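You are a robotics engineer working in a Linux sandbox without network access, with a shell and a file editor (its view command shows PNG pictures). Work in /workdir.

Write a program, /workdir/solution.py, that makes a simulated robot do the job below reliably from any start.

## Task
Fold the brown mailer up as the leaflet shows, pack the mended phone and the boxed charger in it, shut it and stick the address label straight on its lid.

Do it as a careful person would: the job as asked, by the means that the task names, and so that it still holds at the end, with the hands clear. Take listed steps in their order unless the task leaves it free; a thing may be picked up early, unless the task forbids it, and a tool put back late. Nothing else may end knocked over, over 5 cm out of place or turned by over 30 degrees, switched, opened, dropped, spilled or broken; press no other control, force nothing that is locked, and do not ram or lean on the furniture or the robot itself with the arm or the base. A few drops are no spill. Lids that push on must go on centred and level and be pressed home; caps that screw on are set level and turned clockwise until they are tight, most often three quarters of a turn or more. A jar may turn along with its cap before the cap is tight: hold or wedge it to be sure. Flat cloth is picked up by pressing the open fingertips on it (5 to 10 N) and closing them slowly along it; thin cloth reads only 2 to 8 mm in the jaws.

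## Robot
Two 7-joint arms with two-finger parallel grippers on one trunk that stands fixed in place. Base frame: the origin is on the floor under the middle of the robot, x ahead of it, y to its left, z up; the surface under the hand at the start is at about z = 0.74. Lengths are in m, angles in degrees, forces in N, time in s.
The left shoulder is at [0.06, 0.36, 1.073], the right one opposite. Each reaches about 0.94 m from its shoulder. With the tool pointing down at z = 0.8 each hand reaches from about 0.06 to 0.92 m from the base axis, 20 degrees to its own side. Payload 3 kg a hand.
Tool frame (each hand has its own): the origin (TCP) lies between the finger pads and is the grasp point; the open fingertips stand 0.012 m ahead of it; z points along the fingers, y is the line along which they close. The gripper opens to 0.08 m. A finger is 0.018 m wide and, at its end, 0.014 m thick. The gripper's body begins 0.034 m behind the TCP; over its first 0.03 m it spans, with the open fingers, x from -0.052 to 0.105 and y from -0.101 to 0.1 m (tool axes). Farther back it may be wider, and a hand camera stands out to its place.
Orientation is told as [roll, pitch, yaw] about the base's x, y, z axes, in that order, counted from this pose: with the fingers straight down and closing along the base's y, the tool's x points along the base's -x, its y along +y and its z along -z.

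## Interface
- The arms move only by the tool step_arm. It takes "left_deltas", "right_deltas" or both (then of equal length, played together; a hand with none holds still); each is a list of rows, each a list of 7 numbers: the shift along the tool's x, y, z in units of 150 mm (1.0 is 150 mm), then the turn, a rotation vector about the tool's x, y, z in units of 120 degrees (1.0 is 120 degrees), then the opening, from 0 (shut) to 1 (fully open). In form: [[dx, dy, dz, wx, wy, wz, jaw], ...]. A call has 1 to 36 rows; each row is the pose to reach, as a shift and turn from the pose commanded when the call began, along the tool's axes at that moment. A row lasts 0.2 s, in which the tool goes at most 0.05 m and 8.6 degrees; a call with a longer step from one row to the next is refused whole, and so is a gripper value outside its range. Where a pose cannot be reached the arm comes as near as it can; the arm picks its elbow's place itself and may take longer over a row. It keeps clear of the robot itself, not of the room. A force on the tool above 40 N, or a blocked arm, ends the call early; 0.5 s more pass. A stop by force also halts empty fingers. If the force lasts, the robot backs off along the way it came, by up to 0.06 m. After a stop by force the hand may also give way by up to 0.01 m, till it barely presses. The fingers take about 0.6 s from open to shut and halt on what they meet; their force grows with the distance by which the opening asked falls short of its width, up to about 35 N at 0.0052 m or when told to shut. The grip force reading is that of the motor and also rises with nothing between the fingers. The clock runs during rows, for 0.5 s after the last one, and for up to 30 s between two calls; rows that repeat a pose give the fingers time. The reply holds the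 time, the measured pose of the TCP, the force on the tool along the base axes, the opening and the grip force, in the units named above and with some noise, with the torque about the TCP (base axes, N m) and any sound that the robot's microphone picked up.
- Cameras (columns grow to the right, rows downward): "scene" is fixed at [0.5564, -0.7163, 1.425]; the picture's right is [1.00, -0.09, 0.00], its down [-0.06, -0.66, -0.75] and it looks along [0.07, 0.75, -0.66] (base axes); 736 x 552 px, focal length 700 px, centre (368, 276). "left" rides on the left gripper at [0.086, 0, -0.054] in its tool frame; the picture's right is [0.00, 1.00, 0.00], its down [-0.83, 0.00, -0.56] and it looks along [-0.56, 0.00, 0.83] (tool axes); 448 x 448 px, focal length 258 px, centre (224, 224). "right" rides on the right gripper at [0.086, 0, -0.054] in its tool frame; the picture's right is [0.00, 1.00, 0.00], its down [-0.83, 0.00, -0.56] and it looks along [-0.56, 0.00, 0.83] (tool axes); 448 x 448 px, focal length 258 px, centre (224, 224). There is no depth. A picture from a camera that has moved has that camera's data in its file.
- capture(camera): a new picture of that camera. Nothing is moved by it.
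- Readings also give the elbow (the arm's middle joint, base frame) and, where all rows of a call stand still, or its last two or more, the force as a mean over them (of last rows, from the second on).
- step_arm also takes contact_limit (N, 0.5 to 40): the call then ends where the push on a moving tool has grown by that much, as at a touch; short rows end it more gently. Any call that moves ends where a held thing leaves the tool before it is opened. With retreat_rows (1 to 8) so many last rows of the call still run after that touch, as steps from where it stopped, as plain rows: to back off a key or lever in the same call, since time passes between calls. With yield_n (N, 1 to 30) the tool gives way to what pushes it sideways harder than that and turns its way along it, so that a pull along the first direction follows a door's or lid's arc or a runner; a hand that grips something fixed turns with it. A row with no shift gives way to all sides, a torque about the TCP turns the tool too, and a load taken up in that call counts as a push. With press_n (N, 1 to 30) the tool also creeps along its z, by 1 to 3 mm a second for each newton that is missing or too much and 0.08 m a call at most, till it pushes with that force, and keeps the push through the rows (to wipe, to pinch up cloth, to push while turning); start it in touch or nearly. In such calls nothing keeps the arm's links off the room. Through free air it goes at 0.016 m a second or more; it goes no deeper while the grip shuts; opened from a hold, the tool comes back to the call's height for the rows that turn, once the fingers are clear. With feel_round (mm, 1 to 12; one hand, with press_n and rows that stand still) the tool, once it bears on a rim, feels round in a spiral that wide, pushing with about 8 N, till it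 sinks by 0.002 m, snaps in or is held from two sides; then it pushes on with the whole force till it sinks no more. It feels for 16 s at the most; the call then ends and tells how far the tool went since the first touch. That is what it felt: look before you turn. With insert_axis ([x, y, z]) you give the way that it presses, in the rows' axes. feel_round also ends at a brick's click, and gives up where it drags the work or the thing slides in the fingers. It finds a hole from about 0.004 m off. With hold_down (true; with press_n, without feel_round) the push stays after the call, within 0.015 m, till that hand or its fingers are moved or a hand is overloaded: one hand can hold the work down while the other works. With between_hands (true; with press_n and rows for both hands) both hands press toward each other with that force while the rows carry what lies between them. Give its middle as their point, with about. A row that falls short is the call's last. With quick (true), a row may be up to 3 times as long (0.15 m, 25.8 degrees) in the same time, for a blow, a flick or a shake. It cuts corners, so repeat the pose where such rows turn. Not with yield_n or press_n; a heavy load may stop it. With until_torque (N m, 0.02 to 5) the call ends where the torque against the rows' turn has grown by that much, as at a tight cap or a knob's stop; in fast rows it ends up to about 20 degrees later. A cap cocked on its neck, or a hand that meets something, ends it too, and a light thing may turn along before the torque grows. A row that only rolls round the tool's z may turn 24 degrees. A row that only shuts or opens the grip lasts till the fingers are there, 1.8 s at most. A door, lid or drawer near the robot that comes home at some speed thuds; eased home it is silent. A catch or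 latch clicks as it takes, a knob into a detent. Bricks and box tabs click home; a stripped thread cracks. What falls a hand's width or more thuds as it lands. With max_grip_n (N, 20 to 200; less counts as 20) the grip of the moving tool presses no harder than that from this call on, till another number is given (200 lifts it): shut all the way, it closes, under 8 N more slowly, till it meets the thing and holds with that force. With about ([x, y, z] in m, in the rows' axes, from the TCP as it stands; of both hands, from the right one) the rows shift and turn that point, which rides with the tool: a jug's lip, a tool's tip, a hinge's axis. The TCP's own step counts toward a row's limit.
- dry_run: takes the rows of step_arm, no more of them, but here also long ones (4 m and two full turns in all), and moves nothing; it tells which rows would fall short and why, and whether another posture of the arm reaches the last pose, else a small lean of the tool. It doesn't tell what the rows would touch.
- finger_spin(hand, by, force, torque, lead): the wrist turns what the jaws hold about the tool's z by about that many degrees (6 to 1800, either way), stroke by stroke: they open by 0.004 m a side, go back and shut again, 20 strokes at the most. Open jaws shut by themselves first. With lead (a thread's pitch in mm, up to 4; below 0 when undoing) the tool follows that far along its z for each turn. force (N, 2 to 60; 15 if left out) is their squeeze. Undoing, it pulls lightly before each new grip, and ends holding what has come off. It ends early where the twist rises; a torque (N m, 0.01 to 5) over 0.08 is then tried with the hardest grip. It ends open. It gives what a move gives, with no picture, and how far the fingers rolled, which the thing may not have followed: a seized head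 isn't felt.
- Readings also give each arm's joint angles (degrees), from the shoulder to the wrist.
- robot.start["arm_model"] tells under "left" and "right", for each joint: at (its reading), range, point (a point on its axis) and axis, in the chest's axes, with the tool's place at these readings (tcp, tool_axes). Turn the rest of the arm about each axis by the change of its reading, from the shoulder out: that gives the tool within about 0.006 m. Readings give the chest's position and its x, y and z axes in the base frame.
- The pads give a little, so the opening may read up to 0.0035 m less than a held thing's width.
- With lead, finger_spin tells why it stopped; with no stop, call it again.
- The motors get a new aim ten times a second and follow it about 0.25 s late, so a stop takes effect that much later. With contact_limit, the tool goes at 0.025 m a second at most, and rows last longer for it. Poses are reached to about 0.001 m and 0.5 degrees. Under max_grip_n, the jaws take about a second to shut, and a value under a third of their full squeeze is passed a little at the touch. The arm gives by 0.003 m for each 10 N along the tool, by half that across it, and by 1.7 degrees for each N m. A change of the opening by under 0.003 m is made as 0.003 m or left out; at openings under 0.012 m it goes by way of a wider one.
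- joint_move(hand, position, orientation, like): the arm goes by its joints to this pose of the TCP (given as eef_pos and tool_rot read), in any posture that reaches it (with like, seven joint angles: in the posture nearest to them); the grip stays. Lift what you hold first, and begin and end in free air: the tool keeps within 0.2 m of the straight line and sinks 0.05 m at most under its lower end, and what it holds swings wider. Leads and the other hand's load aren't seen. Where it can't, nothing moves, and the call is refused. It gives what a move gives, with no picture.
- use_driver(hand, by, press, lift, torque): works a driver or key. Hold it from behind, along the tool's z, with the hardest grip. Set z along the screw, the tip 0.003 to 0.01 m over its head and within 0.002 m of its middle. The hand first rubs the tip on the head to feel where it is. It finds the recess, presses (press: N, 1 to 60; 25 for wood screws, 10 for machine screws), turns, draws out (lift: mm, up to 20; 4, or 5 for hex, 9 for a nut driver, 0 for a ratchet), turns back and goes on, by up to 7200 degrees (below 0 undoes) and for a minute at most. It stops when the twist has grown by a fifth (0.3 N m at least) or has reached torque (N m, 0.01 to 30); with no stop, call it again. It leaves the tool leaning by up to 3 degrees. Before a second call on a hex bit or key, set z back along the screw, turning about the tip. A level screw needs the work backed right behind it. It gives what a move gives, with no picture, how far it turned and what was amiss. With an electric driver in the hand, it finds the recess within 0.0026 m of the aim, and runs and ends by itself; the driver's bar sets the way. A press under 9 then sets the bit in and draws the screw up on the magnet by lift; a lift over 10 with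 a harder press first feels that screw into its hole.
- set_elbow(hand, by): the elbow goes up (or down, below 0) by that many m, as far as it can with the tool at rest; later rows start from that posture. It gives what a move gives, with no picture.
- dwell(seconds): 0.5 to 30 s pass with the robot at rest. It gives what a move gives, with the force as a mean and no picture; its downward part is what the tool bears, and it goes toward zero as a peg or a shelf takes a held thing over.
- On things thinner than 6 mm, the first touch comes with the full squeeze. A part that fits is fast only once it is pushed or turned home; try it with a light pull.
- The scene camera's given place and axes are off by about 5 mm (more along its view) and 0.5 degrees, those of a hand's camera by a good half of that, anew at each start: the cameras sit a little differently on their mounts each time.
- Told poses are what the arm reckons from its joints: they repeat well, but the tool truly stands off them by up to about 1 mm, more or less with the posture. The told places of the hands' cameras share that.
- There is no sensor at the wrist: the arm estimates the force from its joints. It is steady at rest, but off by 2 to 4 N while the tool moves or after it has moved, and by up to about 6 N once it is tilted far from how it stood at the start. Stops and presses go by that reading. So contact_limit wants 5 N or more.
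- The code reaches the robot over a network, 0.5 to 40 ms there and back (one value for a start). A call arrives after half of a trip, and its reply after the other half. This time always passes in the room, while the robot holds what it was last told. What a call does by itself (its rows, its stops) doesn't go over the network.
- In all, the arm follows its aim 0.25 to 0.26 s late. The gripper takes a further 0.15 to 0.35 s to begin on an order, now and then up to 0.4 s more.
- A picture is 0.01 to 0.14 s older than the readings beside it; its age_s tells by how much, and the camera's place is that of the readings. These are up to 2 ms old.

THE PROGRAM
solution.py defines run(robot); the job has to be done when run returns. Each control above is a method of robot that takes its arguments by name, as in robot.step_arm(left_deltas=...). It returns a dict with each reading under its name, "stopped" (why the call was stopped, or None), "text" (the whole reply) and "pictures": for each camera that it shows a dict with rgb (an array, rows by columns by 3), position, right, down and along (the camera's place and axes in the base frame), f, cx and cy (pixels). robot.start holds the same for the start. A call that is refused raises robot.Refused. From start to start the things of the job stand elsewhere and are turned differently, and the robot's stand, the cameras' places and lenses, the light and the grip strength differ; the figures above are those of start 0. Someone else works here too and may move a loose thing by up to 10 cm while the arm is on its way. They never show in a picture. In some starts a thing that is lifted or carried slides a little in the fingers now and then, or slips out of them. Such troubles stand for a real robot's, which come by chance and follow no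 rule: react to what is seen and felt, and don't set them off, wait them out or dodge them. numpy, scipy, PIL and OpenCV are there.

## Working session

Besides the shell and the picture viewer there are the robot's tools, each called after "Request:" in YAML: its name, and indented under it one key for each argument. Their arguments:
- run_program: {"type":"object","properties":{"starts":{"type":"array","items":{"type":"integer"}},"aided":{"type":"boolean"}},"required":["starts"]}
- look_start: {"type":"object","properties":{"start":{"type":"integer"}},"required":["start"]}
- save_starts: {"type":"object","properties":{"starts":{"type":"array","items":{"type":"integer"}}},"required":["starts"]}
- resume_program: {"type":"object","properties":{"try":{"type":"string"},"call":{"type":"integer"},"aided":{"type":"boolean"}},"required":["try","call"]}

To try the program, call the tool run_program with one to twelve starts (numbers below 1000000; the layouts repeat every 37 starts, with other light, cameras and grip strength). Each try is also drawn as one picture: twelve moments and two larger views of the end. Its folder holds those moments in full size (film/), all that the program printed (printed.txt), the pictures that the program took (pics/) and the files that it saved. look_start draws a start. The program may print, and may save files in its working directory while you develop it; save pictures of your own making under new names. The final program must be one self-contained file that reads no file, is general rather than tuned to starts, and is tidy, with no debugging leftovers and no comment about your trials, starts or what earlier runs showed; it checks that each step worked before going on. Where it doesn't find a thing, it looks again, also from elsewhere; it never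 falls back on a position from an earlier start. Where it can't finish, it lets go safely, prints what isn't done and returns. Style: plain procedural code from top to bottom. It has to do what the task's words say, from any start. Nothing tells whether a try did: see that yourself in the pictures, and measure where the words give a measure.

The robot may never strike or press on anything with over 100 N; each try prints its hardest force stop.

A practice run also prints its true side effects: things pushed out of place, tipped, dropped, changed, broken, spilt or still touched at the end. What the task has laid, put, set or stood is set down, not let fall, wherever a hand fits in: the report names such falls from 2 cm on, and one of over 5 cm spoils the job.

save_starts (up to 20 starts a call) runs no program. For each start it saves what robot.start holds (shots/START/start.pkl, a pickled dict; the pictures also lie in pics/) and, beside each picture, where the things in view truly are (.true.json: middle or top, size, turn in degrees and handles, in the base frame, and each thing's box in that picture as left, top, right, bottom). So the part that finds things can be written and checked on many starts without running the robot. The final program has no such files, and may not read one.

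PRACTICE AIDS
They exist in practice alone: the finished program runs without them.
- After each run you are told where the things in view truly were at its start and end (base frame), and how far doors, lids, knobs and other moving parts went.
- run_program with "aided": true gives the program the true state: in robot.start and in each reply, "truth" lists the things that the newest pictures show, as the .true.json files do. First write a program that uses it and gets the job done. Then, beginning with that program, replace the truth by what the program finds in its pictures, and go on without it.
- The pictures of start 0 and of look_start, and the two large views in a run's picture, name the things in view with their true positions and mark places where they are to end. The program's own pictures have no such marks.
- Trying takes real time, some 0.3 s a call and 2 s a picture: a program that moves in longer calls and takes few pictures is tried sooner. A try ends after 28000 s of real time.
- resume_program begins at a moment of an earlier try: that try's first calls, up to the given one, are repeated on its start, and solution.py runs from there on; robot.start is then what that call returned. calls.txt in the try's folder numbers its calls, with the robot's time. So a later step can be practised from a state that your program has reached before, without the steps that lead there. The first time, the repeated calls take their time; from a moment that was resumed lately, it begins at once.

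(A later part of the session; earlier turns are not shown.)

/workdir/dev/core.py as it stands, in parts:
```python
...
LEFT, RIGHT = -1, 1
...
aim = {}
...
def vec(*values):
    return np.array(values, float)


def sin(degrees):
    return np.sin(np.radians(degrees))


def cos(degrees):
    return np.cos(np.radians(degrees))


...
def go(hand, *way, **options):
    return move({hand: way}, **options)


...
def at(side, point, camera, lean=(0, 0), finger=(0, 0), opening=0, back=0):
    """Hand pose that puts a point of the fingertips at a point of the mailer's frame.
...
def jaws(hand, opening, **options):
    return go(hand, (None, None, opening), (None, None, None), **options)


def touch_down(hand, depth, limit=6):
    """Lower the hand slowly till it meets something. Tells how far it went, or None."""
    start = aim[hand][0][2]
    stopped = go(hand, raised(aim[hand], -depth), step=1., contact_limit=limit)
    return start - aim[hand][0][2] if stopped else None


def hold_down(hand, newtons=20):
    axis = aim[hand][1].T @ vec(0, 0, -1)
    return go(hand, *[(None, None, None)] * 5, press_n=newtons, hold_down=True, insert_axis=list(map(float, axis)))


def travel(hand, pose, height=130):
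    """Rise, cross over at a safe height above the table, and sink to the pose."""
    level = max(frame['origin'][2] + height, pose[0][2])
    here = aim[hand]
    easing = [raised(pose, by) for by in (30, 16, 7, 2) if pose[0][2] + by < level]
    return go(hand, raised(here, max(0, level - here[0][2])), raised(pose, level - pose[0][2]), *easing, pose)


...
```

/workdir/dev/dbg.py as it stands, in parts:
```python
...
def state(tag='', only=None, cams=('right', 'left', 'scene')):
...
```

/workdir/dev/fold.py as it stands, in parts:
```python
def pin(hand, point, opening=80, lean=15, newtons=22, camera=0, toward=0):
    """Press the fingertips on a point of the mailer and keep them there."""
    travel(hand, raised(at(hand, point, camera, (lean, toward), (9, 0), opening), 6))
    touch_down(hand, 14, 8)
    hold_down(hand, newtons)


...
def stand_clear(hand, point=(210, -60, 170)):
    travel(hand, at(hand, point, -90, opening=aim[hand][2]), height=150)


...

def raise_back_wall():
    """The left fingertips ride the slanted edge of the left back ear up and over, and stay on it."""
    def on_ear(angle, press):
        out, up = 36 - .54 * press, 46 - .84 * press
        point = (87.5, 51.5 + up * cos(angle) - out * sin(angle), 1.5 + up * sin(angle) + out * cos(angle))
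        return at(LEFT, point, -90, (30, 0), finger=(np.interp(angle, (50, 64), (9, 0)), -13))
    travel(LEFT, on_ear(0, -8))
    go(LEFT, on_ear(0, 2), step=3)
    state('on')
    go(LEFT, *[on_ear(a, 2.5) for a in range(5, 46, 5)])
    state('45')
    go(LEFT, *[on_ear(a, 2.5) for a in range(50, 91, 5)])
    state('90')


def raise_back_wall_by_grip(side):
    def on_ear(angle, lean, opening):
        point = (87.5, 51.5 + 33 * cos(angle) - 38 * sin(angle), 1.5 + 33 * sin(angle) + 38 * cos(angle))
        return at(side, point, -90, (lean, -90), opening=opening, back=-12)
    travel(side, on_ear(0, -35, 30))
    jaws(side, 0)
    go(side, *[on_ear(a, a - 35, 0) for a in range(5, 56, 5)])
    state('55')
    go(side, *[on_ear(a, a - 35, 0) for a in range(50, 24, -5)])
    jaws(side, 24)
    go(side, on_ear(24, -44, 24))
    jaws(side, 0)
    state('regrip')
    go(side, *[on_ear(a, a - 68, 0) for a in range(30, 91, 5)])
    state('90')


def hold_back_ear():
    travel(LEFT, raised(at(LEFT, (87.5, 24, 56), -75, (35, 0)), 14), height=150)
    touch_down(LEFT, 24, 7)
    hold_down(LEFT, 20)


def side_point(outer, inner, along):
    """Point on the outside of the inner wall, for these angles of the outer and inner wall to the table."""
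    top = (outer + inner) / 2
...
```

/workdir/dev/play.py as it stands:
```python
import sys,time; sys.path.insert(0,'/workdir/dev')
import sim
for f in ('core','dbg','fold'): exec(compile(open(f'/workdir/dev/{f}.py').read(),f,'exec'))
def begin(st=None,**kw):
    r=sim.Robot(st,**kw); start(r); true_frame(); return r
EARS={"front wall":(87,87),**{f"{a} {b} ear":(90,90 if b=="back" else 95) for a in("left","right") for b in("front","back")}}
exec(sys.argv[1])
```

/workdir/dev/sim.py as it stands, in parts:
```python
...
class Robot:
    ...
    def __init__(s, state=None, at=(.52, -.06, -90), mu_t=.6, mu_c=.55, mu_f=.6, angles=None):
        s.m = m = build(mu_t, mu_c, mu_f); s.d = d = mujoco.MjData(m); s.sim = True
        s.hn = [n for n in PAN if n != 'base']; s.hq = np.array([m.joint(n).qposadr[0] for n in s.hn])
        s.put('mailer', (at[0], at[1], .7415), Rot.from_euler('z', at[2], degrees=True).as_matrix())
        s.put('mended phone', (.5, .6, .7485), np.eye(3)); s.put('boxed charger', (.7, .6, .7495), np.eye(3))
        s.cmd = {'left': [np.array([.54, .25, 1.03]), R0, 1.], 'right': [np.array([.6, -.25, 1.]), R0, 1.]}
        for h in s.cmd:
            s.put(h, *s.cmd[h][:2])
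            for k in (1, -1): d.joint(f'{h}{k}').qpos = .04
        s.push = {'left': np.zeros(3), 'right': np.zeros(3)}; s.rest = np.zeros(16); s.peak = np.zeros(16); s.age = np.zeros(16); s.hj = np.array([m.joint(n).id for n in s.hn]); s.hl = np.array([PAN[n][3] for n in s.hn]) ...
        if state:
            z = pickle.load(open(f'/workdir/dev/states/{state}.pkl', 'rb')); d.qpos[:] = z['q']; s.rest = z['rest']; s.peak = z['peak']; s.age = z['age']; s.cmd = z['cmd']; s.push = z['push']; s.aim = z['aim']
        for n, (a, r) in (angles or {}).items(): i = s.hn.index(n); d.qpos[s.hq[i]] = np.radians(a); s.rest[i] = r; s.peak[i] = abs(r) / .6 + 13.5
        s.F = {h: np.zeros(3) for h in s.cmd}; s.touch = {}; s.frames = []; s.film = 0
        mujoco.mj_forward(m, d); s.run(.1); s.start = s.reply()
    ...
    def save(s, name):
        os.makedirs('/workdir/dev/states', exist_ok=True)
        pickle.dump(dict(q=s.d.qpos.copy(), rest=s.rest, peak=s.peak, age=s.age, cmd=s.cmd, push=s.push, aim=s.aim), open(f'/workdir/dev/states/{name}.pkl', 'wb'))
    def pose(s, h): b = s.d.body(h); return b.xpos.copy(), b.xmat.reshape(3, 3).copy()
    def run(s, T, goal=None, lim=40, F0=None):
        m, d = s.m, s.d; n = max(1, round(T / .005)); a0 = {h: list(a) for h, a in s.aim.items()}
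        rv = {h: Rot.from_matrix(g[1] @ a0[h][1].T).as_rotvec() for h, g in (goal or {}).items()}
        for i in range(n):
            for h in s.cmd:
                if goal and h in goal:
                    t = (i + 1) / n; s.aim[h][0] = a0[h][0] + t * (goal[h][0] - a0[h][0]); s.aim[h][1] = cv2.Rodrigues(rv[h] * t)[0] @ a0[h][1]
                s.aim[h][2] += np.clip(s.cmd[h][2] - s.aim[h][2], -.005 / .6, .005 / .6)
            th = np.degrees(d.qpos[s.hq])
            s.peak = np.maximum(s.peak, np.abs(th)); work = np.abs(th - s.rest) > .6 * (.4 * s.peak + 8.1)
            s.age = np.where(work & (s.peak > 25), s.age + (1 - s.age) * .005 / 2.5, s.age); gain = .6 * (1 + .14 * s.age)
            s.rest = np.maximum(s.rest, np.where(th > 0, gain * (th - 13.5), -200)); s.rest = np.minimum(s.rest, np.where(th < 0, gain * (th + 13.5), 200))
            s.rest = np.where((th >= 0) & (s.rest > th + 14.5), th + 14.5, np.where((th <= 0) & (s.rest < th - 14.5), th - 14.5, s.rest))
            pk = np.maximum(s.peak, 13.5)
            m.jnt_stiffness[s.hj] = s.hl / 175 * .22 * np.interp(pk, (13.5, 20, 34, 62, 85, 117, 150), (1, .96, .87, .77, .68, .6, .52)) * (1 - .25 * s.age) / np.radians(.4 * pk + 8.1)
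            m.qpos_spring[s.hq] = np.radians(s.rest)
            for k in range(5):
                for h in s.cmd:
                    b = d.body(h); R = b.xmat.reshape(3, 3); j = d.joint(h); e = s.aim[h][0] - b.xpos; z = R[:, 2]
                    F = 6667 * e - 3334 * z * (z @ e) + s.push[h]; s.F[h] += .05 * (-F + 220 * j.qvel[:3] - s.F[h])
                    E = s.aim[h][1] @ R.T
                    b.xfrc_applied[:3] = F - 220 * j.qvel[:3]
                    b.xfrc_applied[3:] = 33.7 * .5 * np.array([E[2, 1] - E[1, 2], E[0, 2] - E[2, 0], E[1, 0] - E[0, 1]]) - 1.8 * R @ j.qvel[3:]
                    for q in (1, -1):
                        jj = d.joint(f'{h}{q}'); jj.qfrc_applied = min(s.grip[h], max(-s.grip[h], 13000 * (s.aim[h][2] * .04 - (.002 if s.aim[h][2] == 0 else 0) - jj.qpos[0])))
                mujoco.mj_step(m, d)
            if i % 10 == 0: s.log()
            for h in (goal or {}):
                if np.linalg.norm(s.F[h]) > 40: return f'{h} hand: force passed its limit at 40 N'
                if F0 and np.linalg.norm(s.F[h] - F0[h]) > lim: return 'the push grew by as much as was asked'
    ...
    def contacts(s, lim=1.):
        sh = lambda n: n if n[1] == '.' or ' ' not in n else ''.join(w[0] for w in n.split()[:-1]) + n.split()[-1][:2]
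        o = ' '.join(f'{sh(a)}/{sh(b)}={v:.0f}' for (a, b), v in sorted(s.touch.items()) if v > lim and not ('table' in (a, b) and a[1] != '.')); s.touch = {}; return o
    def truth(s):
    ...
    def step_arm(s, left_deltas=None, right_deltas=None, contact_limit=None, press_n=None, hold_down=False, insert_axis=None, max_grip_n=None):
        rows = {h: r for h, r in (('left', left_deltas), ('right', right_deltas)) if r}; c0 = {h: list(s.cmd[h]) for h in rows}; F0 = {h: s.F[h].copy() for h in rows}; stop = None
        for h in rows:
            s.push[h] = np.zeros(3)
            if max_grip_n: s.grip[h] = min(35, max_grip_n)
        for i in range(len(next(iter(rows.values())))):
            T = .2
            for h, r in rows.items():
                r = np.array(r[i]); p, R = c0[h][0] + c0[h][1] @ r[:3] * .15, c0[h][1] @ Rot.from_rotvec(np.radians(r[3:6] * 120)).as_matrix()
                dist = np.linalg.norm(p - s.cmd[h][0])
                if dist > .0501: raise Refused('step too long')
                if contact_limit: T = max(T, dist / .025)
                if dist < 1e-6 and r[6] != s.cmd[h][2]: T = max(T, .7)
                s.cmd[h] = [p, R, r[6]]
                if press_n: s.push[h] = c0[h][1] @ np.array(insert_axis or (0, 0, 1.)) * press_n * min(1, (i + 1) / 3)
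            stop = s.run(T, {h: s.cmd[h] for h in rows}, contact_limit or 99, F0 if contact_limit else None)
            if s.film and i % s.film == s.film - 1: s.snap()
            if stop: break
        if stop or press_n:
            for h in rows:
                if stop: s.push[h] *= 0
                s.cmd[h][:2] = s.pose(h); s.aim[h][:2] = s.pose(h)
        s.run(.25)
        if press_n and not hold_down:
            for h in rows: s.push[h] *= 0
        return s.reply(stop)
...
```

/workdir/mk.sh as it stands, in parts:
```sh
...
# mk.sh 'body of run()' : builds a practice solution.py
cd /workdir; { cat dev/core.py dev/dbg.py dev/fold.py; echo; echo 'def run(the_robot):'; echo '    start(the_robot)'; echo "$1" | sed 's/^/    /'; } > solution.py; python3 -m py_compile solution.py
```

```bash
cd /workdir; python3 - <<'E'
s=open('dev/fold.py').read()
s=s[:s.index('def raise_back_wall():')]+'''def raise_back_wall():
    """A left fingertip rides the slanted edge of the left back ear up and over, and stays on it."""
    def on_ear(angle, press):
        out, up = 34 - .56 * press, 47.7 - .83 * press
        point = (87.5 - np.interp(angle, (45, 90), (0, 8)), 51.5 + up * cos(angle) - out * sin(angle), 1.5 + up * sin(angle) + out * cos(angle))
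        return at(LEFT, point, -90, (np.interp(angle, (0, 90), (12, 35)), -90), (9, 46.5), 80)
    pin(RIGHT, (110, 0, 3), lean=25, newtons=28)
    travel(LEFT, on_ear(0, -8))
    go(LEFT, on_ear(0, 2), step=3)
    state('on')
    go(LEFT, *[on_ear(a, 2.5) for a in range(5, 46, 5)])
    state('45')
    stand_clear(RIGHT)
    go(LEFT, *[on_ear(a, 3) for a in range(50, 96, 5)])
    state('90')
    hold_down(LEFT, 25)
    state('held')


def side_point(outer, inner, along, top=8):
    """Point on the outside of the inner wall, for these angles of the outer and inner wall to the table."""
    x = 91 + 58 * cos(outer) + 6.6 * cos(outer + top) + along * cos(inner) + 1.5 * sin(inner)
    z = 1.5 + 58 * sin(outer) + 6.6 * sin(outer + top) + along * sin(inner) - 1.5 * cos(inner)
    return x, z


def roll_side(side, y=-22):
    def on_edge(x, z):
        return at(side, (x, y, z), -90, finger=(0, 13))
    def under_edge(outer, inner, below):
        x, z = side_point(outer, inner, 56)
        return on_edge(x, z - below)
    def on_wall(outer, inner, along, lean, opening):
        x, z = side_point(outer, inner, along)
        clear = 6.5 * abs(sin(inner + lean))
        return at(side, (x + clear * sin(inner), y, z - clear * cos(inner)), -90, (lean, 0), (0, opening / 2 + 6.5), opening)
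    def clamp(inner, along, height, slack=0):
        x, z = side_point(90, inner, along, np.interp(inner, (235, 270), (8, 85)))
        span = vec(92.5 + slack - x, z - height)
        return at(side, (x, y, z), -90, (np.degrees(np.arctan2(span[1], span[0])), 0), (0, np.hypot(*span) / 2), np.hypot(*span))
    travel(side, on_edge(222, 8))
    floor = 8 - touch_down(side, 14) + .6
    go(side, on_edge(222, floor), on_edge(208.5, floor), step=3)
    state('in')
    go(side, *[on_edge(152 + 56.5 * cos(a), floor + 56 * sin(a)) for a in range(4, 47, 6)])
    state('46')
    go(side, on_edge(205, 22), on_edge(214, 14), on_edge(214, floor + 2))
    state('rest')
    go(side, *[under_edge(*p) for p in np.linspace((0, 16, 11), (8, 48, 11), 5)], *[under_edge(*p) for p in np.linspace((12, 53, 11), (45, 95, 14), 9)])
    state('45')
    go(side, *[on_wall(*p) for p in np.linspace((47, 99, 38, 3, 0), (70, 125, 26, 20, 0), 7)])
    state('70')
    go(side, *[on_wall(*p) for p in np.linspace((72, 128, 26, 22, 5), (88, 170, 28, 35, 62), 12)])
    state('170')
    go(side, *[clamp(180, 32, 42 - slack / 2, slack) for slack in (12, 6, 0, 0)])
    state('180')
    go(side, *[clamp(*p) for p in np.linspace((180, 32, 42), (230, 34, 32), 11)])
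    state('230')
    go(side, *[clamp(*p) for p in np.linspace((230, 34, 32), (270, 34, 25.5), 11)])
    jaws(side, 4)
    state('270')
    go(side, (None, None, 30), (None, None, 30))
    state('rest')
'''
open('dev/fold.py','w').write(s)
s=open('dev/sim.py').read()
s=s.replace("if v > lim and not ('table' in (a, b) and a[1] != '.'))","if v > lim and not ('table' in (a, b) and a[1] != '.') and not (a[1:5] == '.pad' and a[0] == getattr(s, 'quiet', '')))")
open('dev/sim.py','w').write(s)
E
python3 dev/play.py "r=begin(angles=EARS); r.view.update(az=180,el=10,c=(0,30,70),w=420); r.film=4; raise_back_wall(); r.save('up'); r.frames=r.frames[-14:]; r.view.update(az=-90,el=5,c=(40,0,70),w=420); r.film=7;  r.quiet='L'; roll_side(RIGHT); r.sheet(20,5)" | cut -c1-250 
```

```text
on: fwa=87 lbea=90 lfea=95 rbea=90 rfea=95 | d=(0,-0,1) dyaw=0 tilt=0 | L[0 5 3] R[ 0  0 28]   | L.pad-/lbea=7 R.pad+/rowa=14 R.pad-/rowa=14
45: bwa=40 fwa=87 lbea=91 lfea=95 rbea=90 rfea=95 | d=(0,-1,1) dyaw=1 tilt=0 | L[0 4 5] R[ 0 -1 28]   | L.pad-/lbea=9 R.pad+/rowa=14 R.pad-/rowa=14
90: bwa=14 fwa=88 lbea=90 lfea=95 rbea=90 rfea=95 | d=(-1,-10,14) dyaw=4 tilt=14 |    | L.pad-/lbea=7 R.pad+/rfea=3 R.pad-/rowa=1
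held: bwa=14 fwa=89 lbea=90 lfea=95 rbea=90 rfea=95 | d=(-1,-10,13) dyaw=4 tilt=13 |    | 
in: bwa=14 fwa=88 lbea=90 lfea=95 rbea=90 rfea=95 | d=(-4,-10,12) dyaw=4 tilt=11 |    | R.pad-/table=6
46: bwa=14 fwa=88 lbea=90 lfea=96 rbea=90 rfea=95 | d=(-16,-14,14) dyaw=3 tilt=14 |    | 
rest: bwa=14 fwa=88 lbea=90 lfea=95 rbea=90 rfea=95 | d=(-16,-14,14) dyaw=3 tilt=14 |    | 
45: bwa=14 fwa=88 lbea=90 lfea=95 rbea=90 rfea=95 | d=(-16,-14,14) dyaw=3 tilt=14 |    | 
70: bwa=14 fwa=88 lbea=90 lfea=95 rbea=90 rfea=95 | d=(-16,-14,14) dyaw=3 tilt=14 |    | 
170: bwa=14 fwa=89 lbea=90 lfea=95 rbea=90 rfea=97 | d=(-16,-15,11) dyaw=3 tilt=11 |    | 
180: bwa=14 fwa=88 lbea=90 lfea=95 rbea=90 rfea=95 | d=(-16,-14,14) dyaw=3 tilt=14 |    | 
230: bwa=14 fwa=90 lbea=90 lfea=95 rbea=90 rfea=85 | d=(-15,-15,12) dyaw=4 tilt=12 |    | 
270: bwa=14 fwa=88 lbea=90 lfea=95 rbea=90 rfea=83 | d=(-5,-17,5) dyaw=7 tilt=3 |    | R.pad+/rfea=1 R.pad-/rfea=1
rest: bwa=14 fwa=88 lbea=90 lfea=95 rbea=90 rfea=94 | d=(-5,-17,10) dyaw=7 tilt=9 |    | 
```

View /workdir/view/a.png

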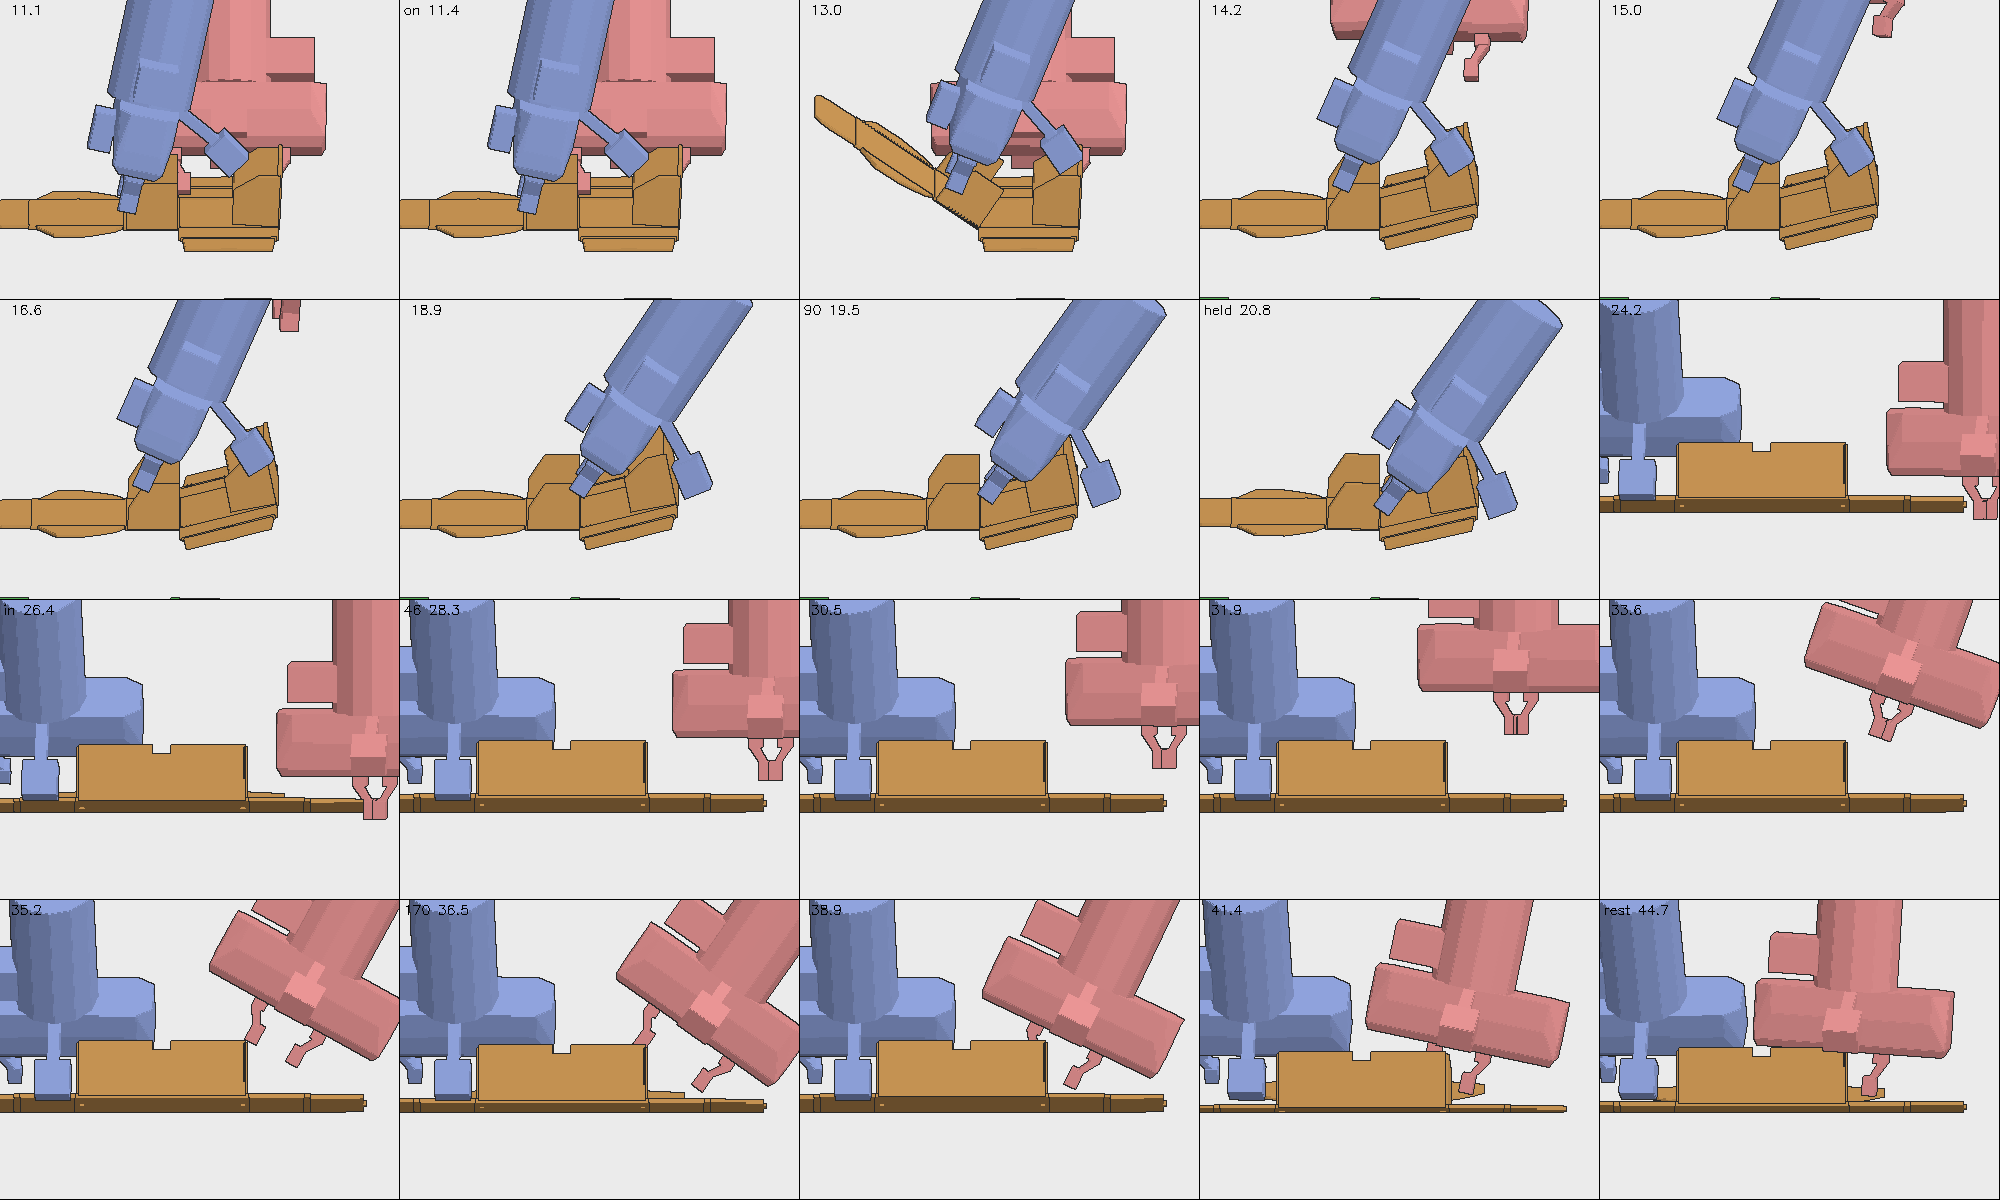

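```bash
cd /workdir; python3 - <<'E'
s=open('dev/fold.py').read()
a=s.index('def raise_back_wall():'); b=s.index('def side_point')
s=s[:a]+'''def raise_back_wall():
    """A left fingertip rides the slanted edge of the left back ear up and over, and stays on it."""
    def on_ear(angle, press):
        out, up = 37 - .56 * press, 45.6 - .83 * press
        point = (87.5 - np.interp(angle, (55, 90), (0, 7)), 51.5 + up * cos(angle) - out * sin(angle), 1.5 + up * sin(angle) + out * cos(angle))
        return at(LEFT, point, -90, (np.interp(angle, (0, 90), (12, 35)), -90), (9, 46.5), 80)
    pin(RIGHT, (118, -4, 3), opening=70, lean=25, newtons=28)
    travel(LEFT, on_ear(0, -8))
    go(LEFT, on_ear(0, 2), step=3)
    state('on')
    go(LEFT, *[on_ear(a, 2.5) for a in range(5, 56, 5)])
    hold_down(LEFT, 15)
    state('55')
    stand_clear(RIGHT)
    state('free')
    go(LEFT, *[on_ear(a, 0) for a in range(55, 97, 3)], press_n=15, insert_axis=list(map(float, aim[LEFT][1].T @ vec(0, 0, -1))))
    state('90')
    hold_down(LEFT, 25)
    state('held')


'''+s[b:]
open('dev/fold.py','w').write(s)
E
python3 dev/play.py "r=begin(angles=EARS); r.view.update(az=180,el=0,c=(0,30,70),w=380); r.film=5; raise_back_wall(); r.save('up'); r.frames=r.frames[-9:]; r.view.update(az=-90,el=5,c=(40,0,70),w=420); r.film=9;  r.quiet='L'; roll_side(RIGHT); r.frames=r.frames[1:9:2]+r.frames[12:]; r.sheet(20,5)" | cut -c1-250 
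```

```text
on: fwa=87 lbea=90 lfea=95 rbea=90 rfea=95 | d=(0,-0,1) dyaw=0 tilt=0 | L[0 5 4] R[ 0  0 28]   | L.pad-/lbea=7 R.pad+/rowa=14 R.pad-/rowa=14
55: bwa=50 fwa=87 lbea=92 lfea=95 rbea=90 rfea=95 | d=(-0,-1,1) dyaw=0 tilt=0 | L[ 0  2 13] R[ 0  0 28]   | L.pad-/lbea=20 R.pad+/rowa=14 R.pad-/rowa=14
free: bwa=50 fwa=87 lbea=92 lfea=95 rbea=90 rfea=95 | d=(0,-1,2) dyaw=1 tilt=0 | L[ 0  2 13]   | L.pad-/lbea=13
90: bwa=91 fwa=87 lbea=101 lfea=95 rbea=90 rfea=95 | d=(-0,-1,1) dyaw=0 tilt=0 | L[-1 -2 11]   | L.pad-/lbea=14 base/lbea=3 base/rbea=4
held: bwa=91 fwa=87 lbea=101 lfea=95 rbea=90 rfea=95 | d=(-0,-0,1) dyaw=0 tilt=0 | L[-1 -4 18]   | L.pad-/lbea=17 base/lbea=4 base/rbea=10
in: bwa=91 fwa=87 lbea=105 lfea=95 rbea=90 rfea=95 | d=(-1,2,2) dyaw=-0 tilt=0 | L[ 1 -4 11] R[ 3 -1  0]   | R.pad+/riwa=4 R.pad-/table=6 base/lbea=2 base/rbea=6
46: bwa=91 fwa=87 lbea=112 lfea=95 rbea=90 rfea=95 | d=(-6,4,1) dyaw=-1 tilt=0 | L[ 0 -2  5]   | R.pad+/riwa=6 base/rbea=2
rest: bwa=90 fwa=87 lbea=112 lfea=95 rbea=90 rfea=95 | d=(-6,4,1) dyaw=-1 tilt=0 | L[ 0 -2  5]   | 
45: bwa=90 fwa=87 lbea=113 lfea=95 rbea=90 rfea=95 | d=(-6,4,1) dyaw=-1 tilt=0 | L[ 0 -2  5]   | 
70: bwa=90 fwa=87 lbea=113 lfea=95 rbea=90 rfea=95 | d=(-6,4,1) dyaw=-1 tilt=0 | L[ 0 -2  5]   | 
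170: bwa=90 fwa=87 lbea=113 lfea=95 rbea=90 rfea=95 | d=(-6,4,1) dyaw=-1 tilt=0 | L[ 0 -2  5]   | 
180: bwa=90 fwa=87 lbea=113 lfea=95 rbea=90 rfea=95 | d=(-6,4,1) dyaw=-1 tilt=0 | L[ 0 -2  5]   | 
230: bwa=89 fwa=87 lbea=113 lfea=95 rbea=90 rfea=95 | d=(-6,4,1) dyaw=-1 tilt=0 | L[ 0 -2  4]   | 
270: bwa=89 fwa=87 lbea=106 lfea=95 rbea=90 rfea=88 | d=(0,5,1) dyaw=-1 tilt=0 | L[ 0 -2  4] R[-3  1  1]   | R.pad+/rfea=7 R.pad-/rfea=4
rest: bwa=89 fwa=87 lbea=106 lfea=95 rbea=90 rfea=90 | d=(0,5,1) dyaw=-2 tilt=0 | L[ 0 -2  4]   | R.pad+/rfea=3 R.pad-/rfea=1
```

View /workdir/view/a.png

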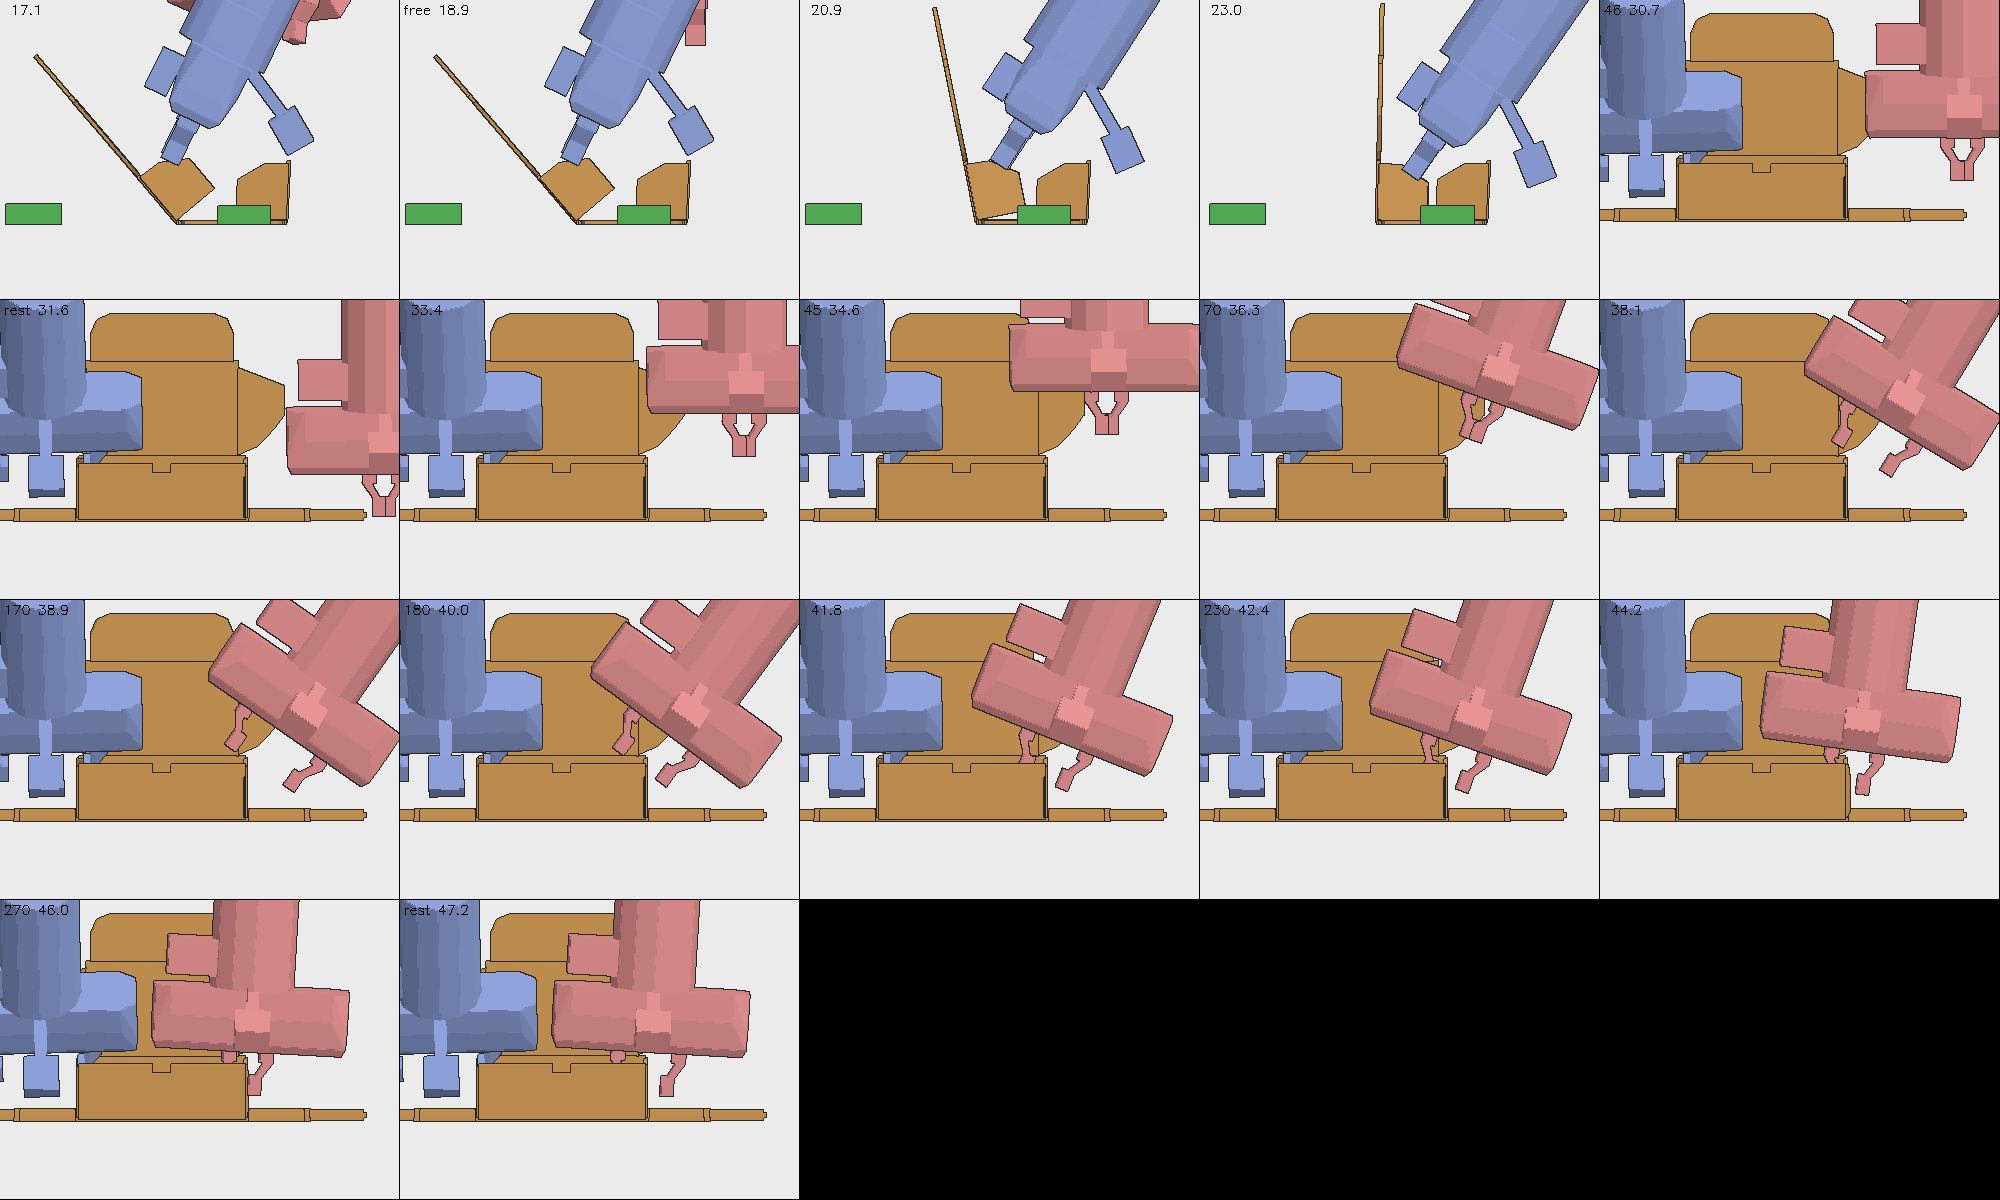

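```bash
cd /workdir; python3 - <<'E'
s=open('dev/sim.py').read()
s=s.replace("e = s.aim[h][0] - b.xpos;","e = s.aim[h][0] + s.creep[h] - b.xpos;").replace("F = 6667 * e - 3334 * z * (z @ e) + s.push[h];","F = 6667 * e - 3334 * z * (z @ e);")
s=s.replace("                s.aim[h][2] += np.clip(","""                pn = np.linalg.norm(s.push[h])
                if pn:
                    u = s.push[h] / pn; s.creep[h] += u * np.clip((pn + s.F[h] @ u) * .002, -.02, .02) * .005
                    if s.creep[h] @ u > .015: s.creep[h] = u * .015
                s.aim[h][2] += np.clip(""")
s=s.replace("s.F = {h: np.zeros(3) for h in s.cmd};","s.F = {h: np.zeros(3) for h in s.cmd}; s.creep = z['creep'] if state else {h: np.zeros(3) for h in s.cmd};").replace("rest=s.rest,","rest=s.rest, creep=s.creep,")
s=s.replace("            s.push[h] = np.zeros(3)\n","            s.push[h] = np.zeros(3); s.aim[h][0] = s.aim[h][0] + s.creep[h]; s.creep[h] = np.zeros(3)\n")
s=s.replace("* press_n * min(1, (i + 1) / 3)","* press_n")
s=s.replace("""                if stop: s.push[h] *= 0
                s.cmd[h][:2] = s.pose(h); s.aim[h][:2] = s.pose(h)
""","""                s.cmd[h][:2] = s.pose(h)
                if stop: s.push[h] *= 0; s.aim[h][:2] = s.pose(h); s.creep[h] *= 0
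""")
open('dev/sim.py','w').write(s)
s=open('dev/fold.py').read()
a=s.index("    travel(side, on_edge(222, 8))"); b=s.index("    go(side, *[under_edge(*p) for p in np.linspace((0, 16, 11)")
s=s[:a]+"    travel(side, on_edge(216, 4))\n"+s[b:]
s=s.replace("def roll_side(side, y=-22):",'''def curl_side(side, y=-22):
    def on_edge(x, z):
        return at(side, (x, y, z), -90, finger=(0, 13))
    travel(side, on_edge(222, 8))
    floor = 8 - touch_down(side, 14) + .6
    go(side, on_edge(222, floor), on_edge(208.5, floor), step=3)
    state('in')
    go(side, *[on_edge(152 + 56.5 * cos(a), floor + 56 * sin(a)) for a in range(4, 47, 6)])
    state('46')
    go(side, on_edge(205, 28), on_edge(216, 22))
    state('rest')


def roll_side(side, y=-22):''').replace("opening=70, lean=25, newtons=28","opening=70, lean=15, newtons=28").replace("pin(RIGHT, (118, -4, 3)","pin(RIGHT, (120, -4, 3)")
open('dev/fold.py','w').write(s)
E
python3 dev/play.py "r=begin(angles=EARS); stand_clear(RIGHT); pin_side(LEFT); curl_side(RIGHT); stand_clear(LEFT); raise_back_wall(); r.save('up'); r.frames=[]; r.view.update(az=-90,el=5,c=(110,0,70),w=300); r.film=4;  r.quiet='L'; roll_side(RIGHT); r.frames=r.frames[2:]; r.sheet(20,5)" | cut -c1-250 
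```

```text
in: fwa=87 lbea=90 lfea=95 rbea=90 rfea=95 | d=(-0,-0,2) dyaw=0 tilt=0 | L[ 1  0 22] R[7 0 0]   | L.pad+/lowa=11 L.pad-/lowa=11 R.pad+/riwa=8 R.pad+/table=3 R.pad-/table=3
46: fwa=87 lbea=90 lfea=95 rbea=90 rfea=95 riwa=39 rwto=8 | d=(-0,-0,1) dyaw=0 tilt=0 | L[ 0  0 22] R[7 0 5]   | L.pad+/lowa=11 L.pad-/lowa=11 R.pad+/riwa=13
rest: fwa=87 lbea=90 lfea=95 rbea=90 rfea=95 riwa=15 | d=(-0,-0,2) dyaw=0 tilt=0 | L[ 0  0 22]   | L.pad+/lowa=11 L.pad-/lowa=11 R.pad+/riwa=8
on: fwa=87 lbea=90 lfea=95 rbea=90 rfea=95 riwa=15 | d=(-0,-0,1) dyaw=0 tilt=0 | L[0 5 4] R[-2  0 28]   | L.pad+/lowa=9 L.pad-/lbea=7 L.pad-/lowa=9 R.pad+/rowa=14 R.pad-/rowa=14
55: bwa=51 fwa=87 lbea=91 lfea=95 rbea=90 rfea=95 riwa=15 | d=(-0,-1,1) dyaw=0 tilt=0 | L[ 0  2 15] R[-1  0 28]   | L.pad-/lbea=15 R.pad+/rowa=14 R.pad-/rowa=14
free: bwa=51 fwa=87 lbea=91 lfea=95 rbea=90 rfea=95 riwa=15 | d=(-0,-1,2) dyaw=1 tilt=0 | L[ 0  2 15]   | L.pad-/lbea=15 R.pad+/rowa=12 R.pad-/rowa=12
90: bwa=91 fwa=87 lbea=102 lfea=95 rbea=90 rfea=95 riwa=15 | d=(-1,1,1) dyaw=0 tilt=0 | L[ 0 -2 15]   | L.pad-/lbea=18 base/lbea=5 base/rbea=8
held: bwa=91 fwa=87 lbea=102 lfea=95 rbea=90 rfea=95 riwa=15 | d=(-1,1,1) dyaw=0 tilt=0 | L[ 0 -6 24]   | L.pad-/lbea=23 base/lbea=6 base/rbea=14
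45: bwa=91 fwa=87 lbea=106 lfea=95 rbea=90 rfea=95 riwa=60 rowa=34 rwto=8 | d=(-1,2,2) dyaw=-0 tilt=0 | L[  2 -12  25]   | R.pad+/riwa=3 base/lbea=5 base/rbea=11
70: bwa=91 fwa=87 lbea=108 lfea=95 rbea=90 rfea=95 riwa=80 rowa=48 rwto=7 | d=(-1,2,2) dyaw=-0 tilt=0 | L[  3 -13  25]   | R.pad+/riwa=1 base/rbea=4
170: bwa=41 fwa=87 lbea=91 lfea=94 rbea=90 rfea=95 riwa=63 rowa=30 | d=(-28,4,3) dyaw=-1 tilt=1 |    | R.pad+/riwa=2 R.pad-/riwa=44 base/lbea=3 base/rbea=8
180: bwa=44 fwa=87 lbea=90 lfea=95 rbea=90 rfea=95 riwa=64 rowa=34 | d=(-52,12,2) dyaw=-4 tilt=0 |    | 
230: bwa=44 fwa=87 lbea=90 lfea=95 rbea=90 rfea=95 riwa=76 rowa=22 | d=(-57,15,1) dyaw=-5 tilt=0 |    | R.pad-/riwa=1
270: bwa=44 fwa=87 lbea=90 lfea=96 rbea=90 rfea=95 riwa=80 rowa=9 | d=(-66,1,3) dyaw=-0 tilt=1 |    | R.body/riwa=15 R.pad+/riwa=25 R.pad-/riwa=13
rest: bwa=44 fwa=87 lbea=90 lfea=95 rbea=90 rfea=95 riwa=78 rowa=11 | d=(-66,1,2) dyaw=-0 tilt=0 |    | R.body/riwa=1
```

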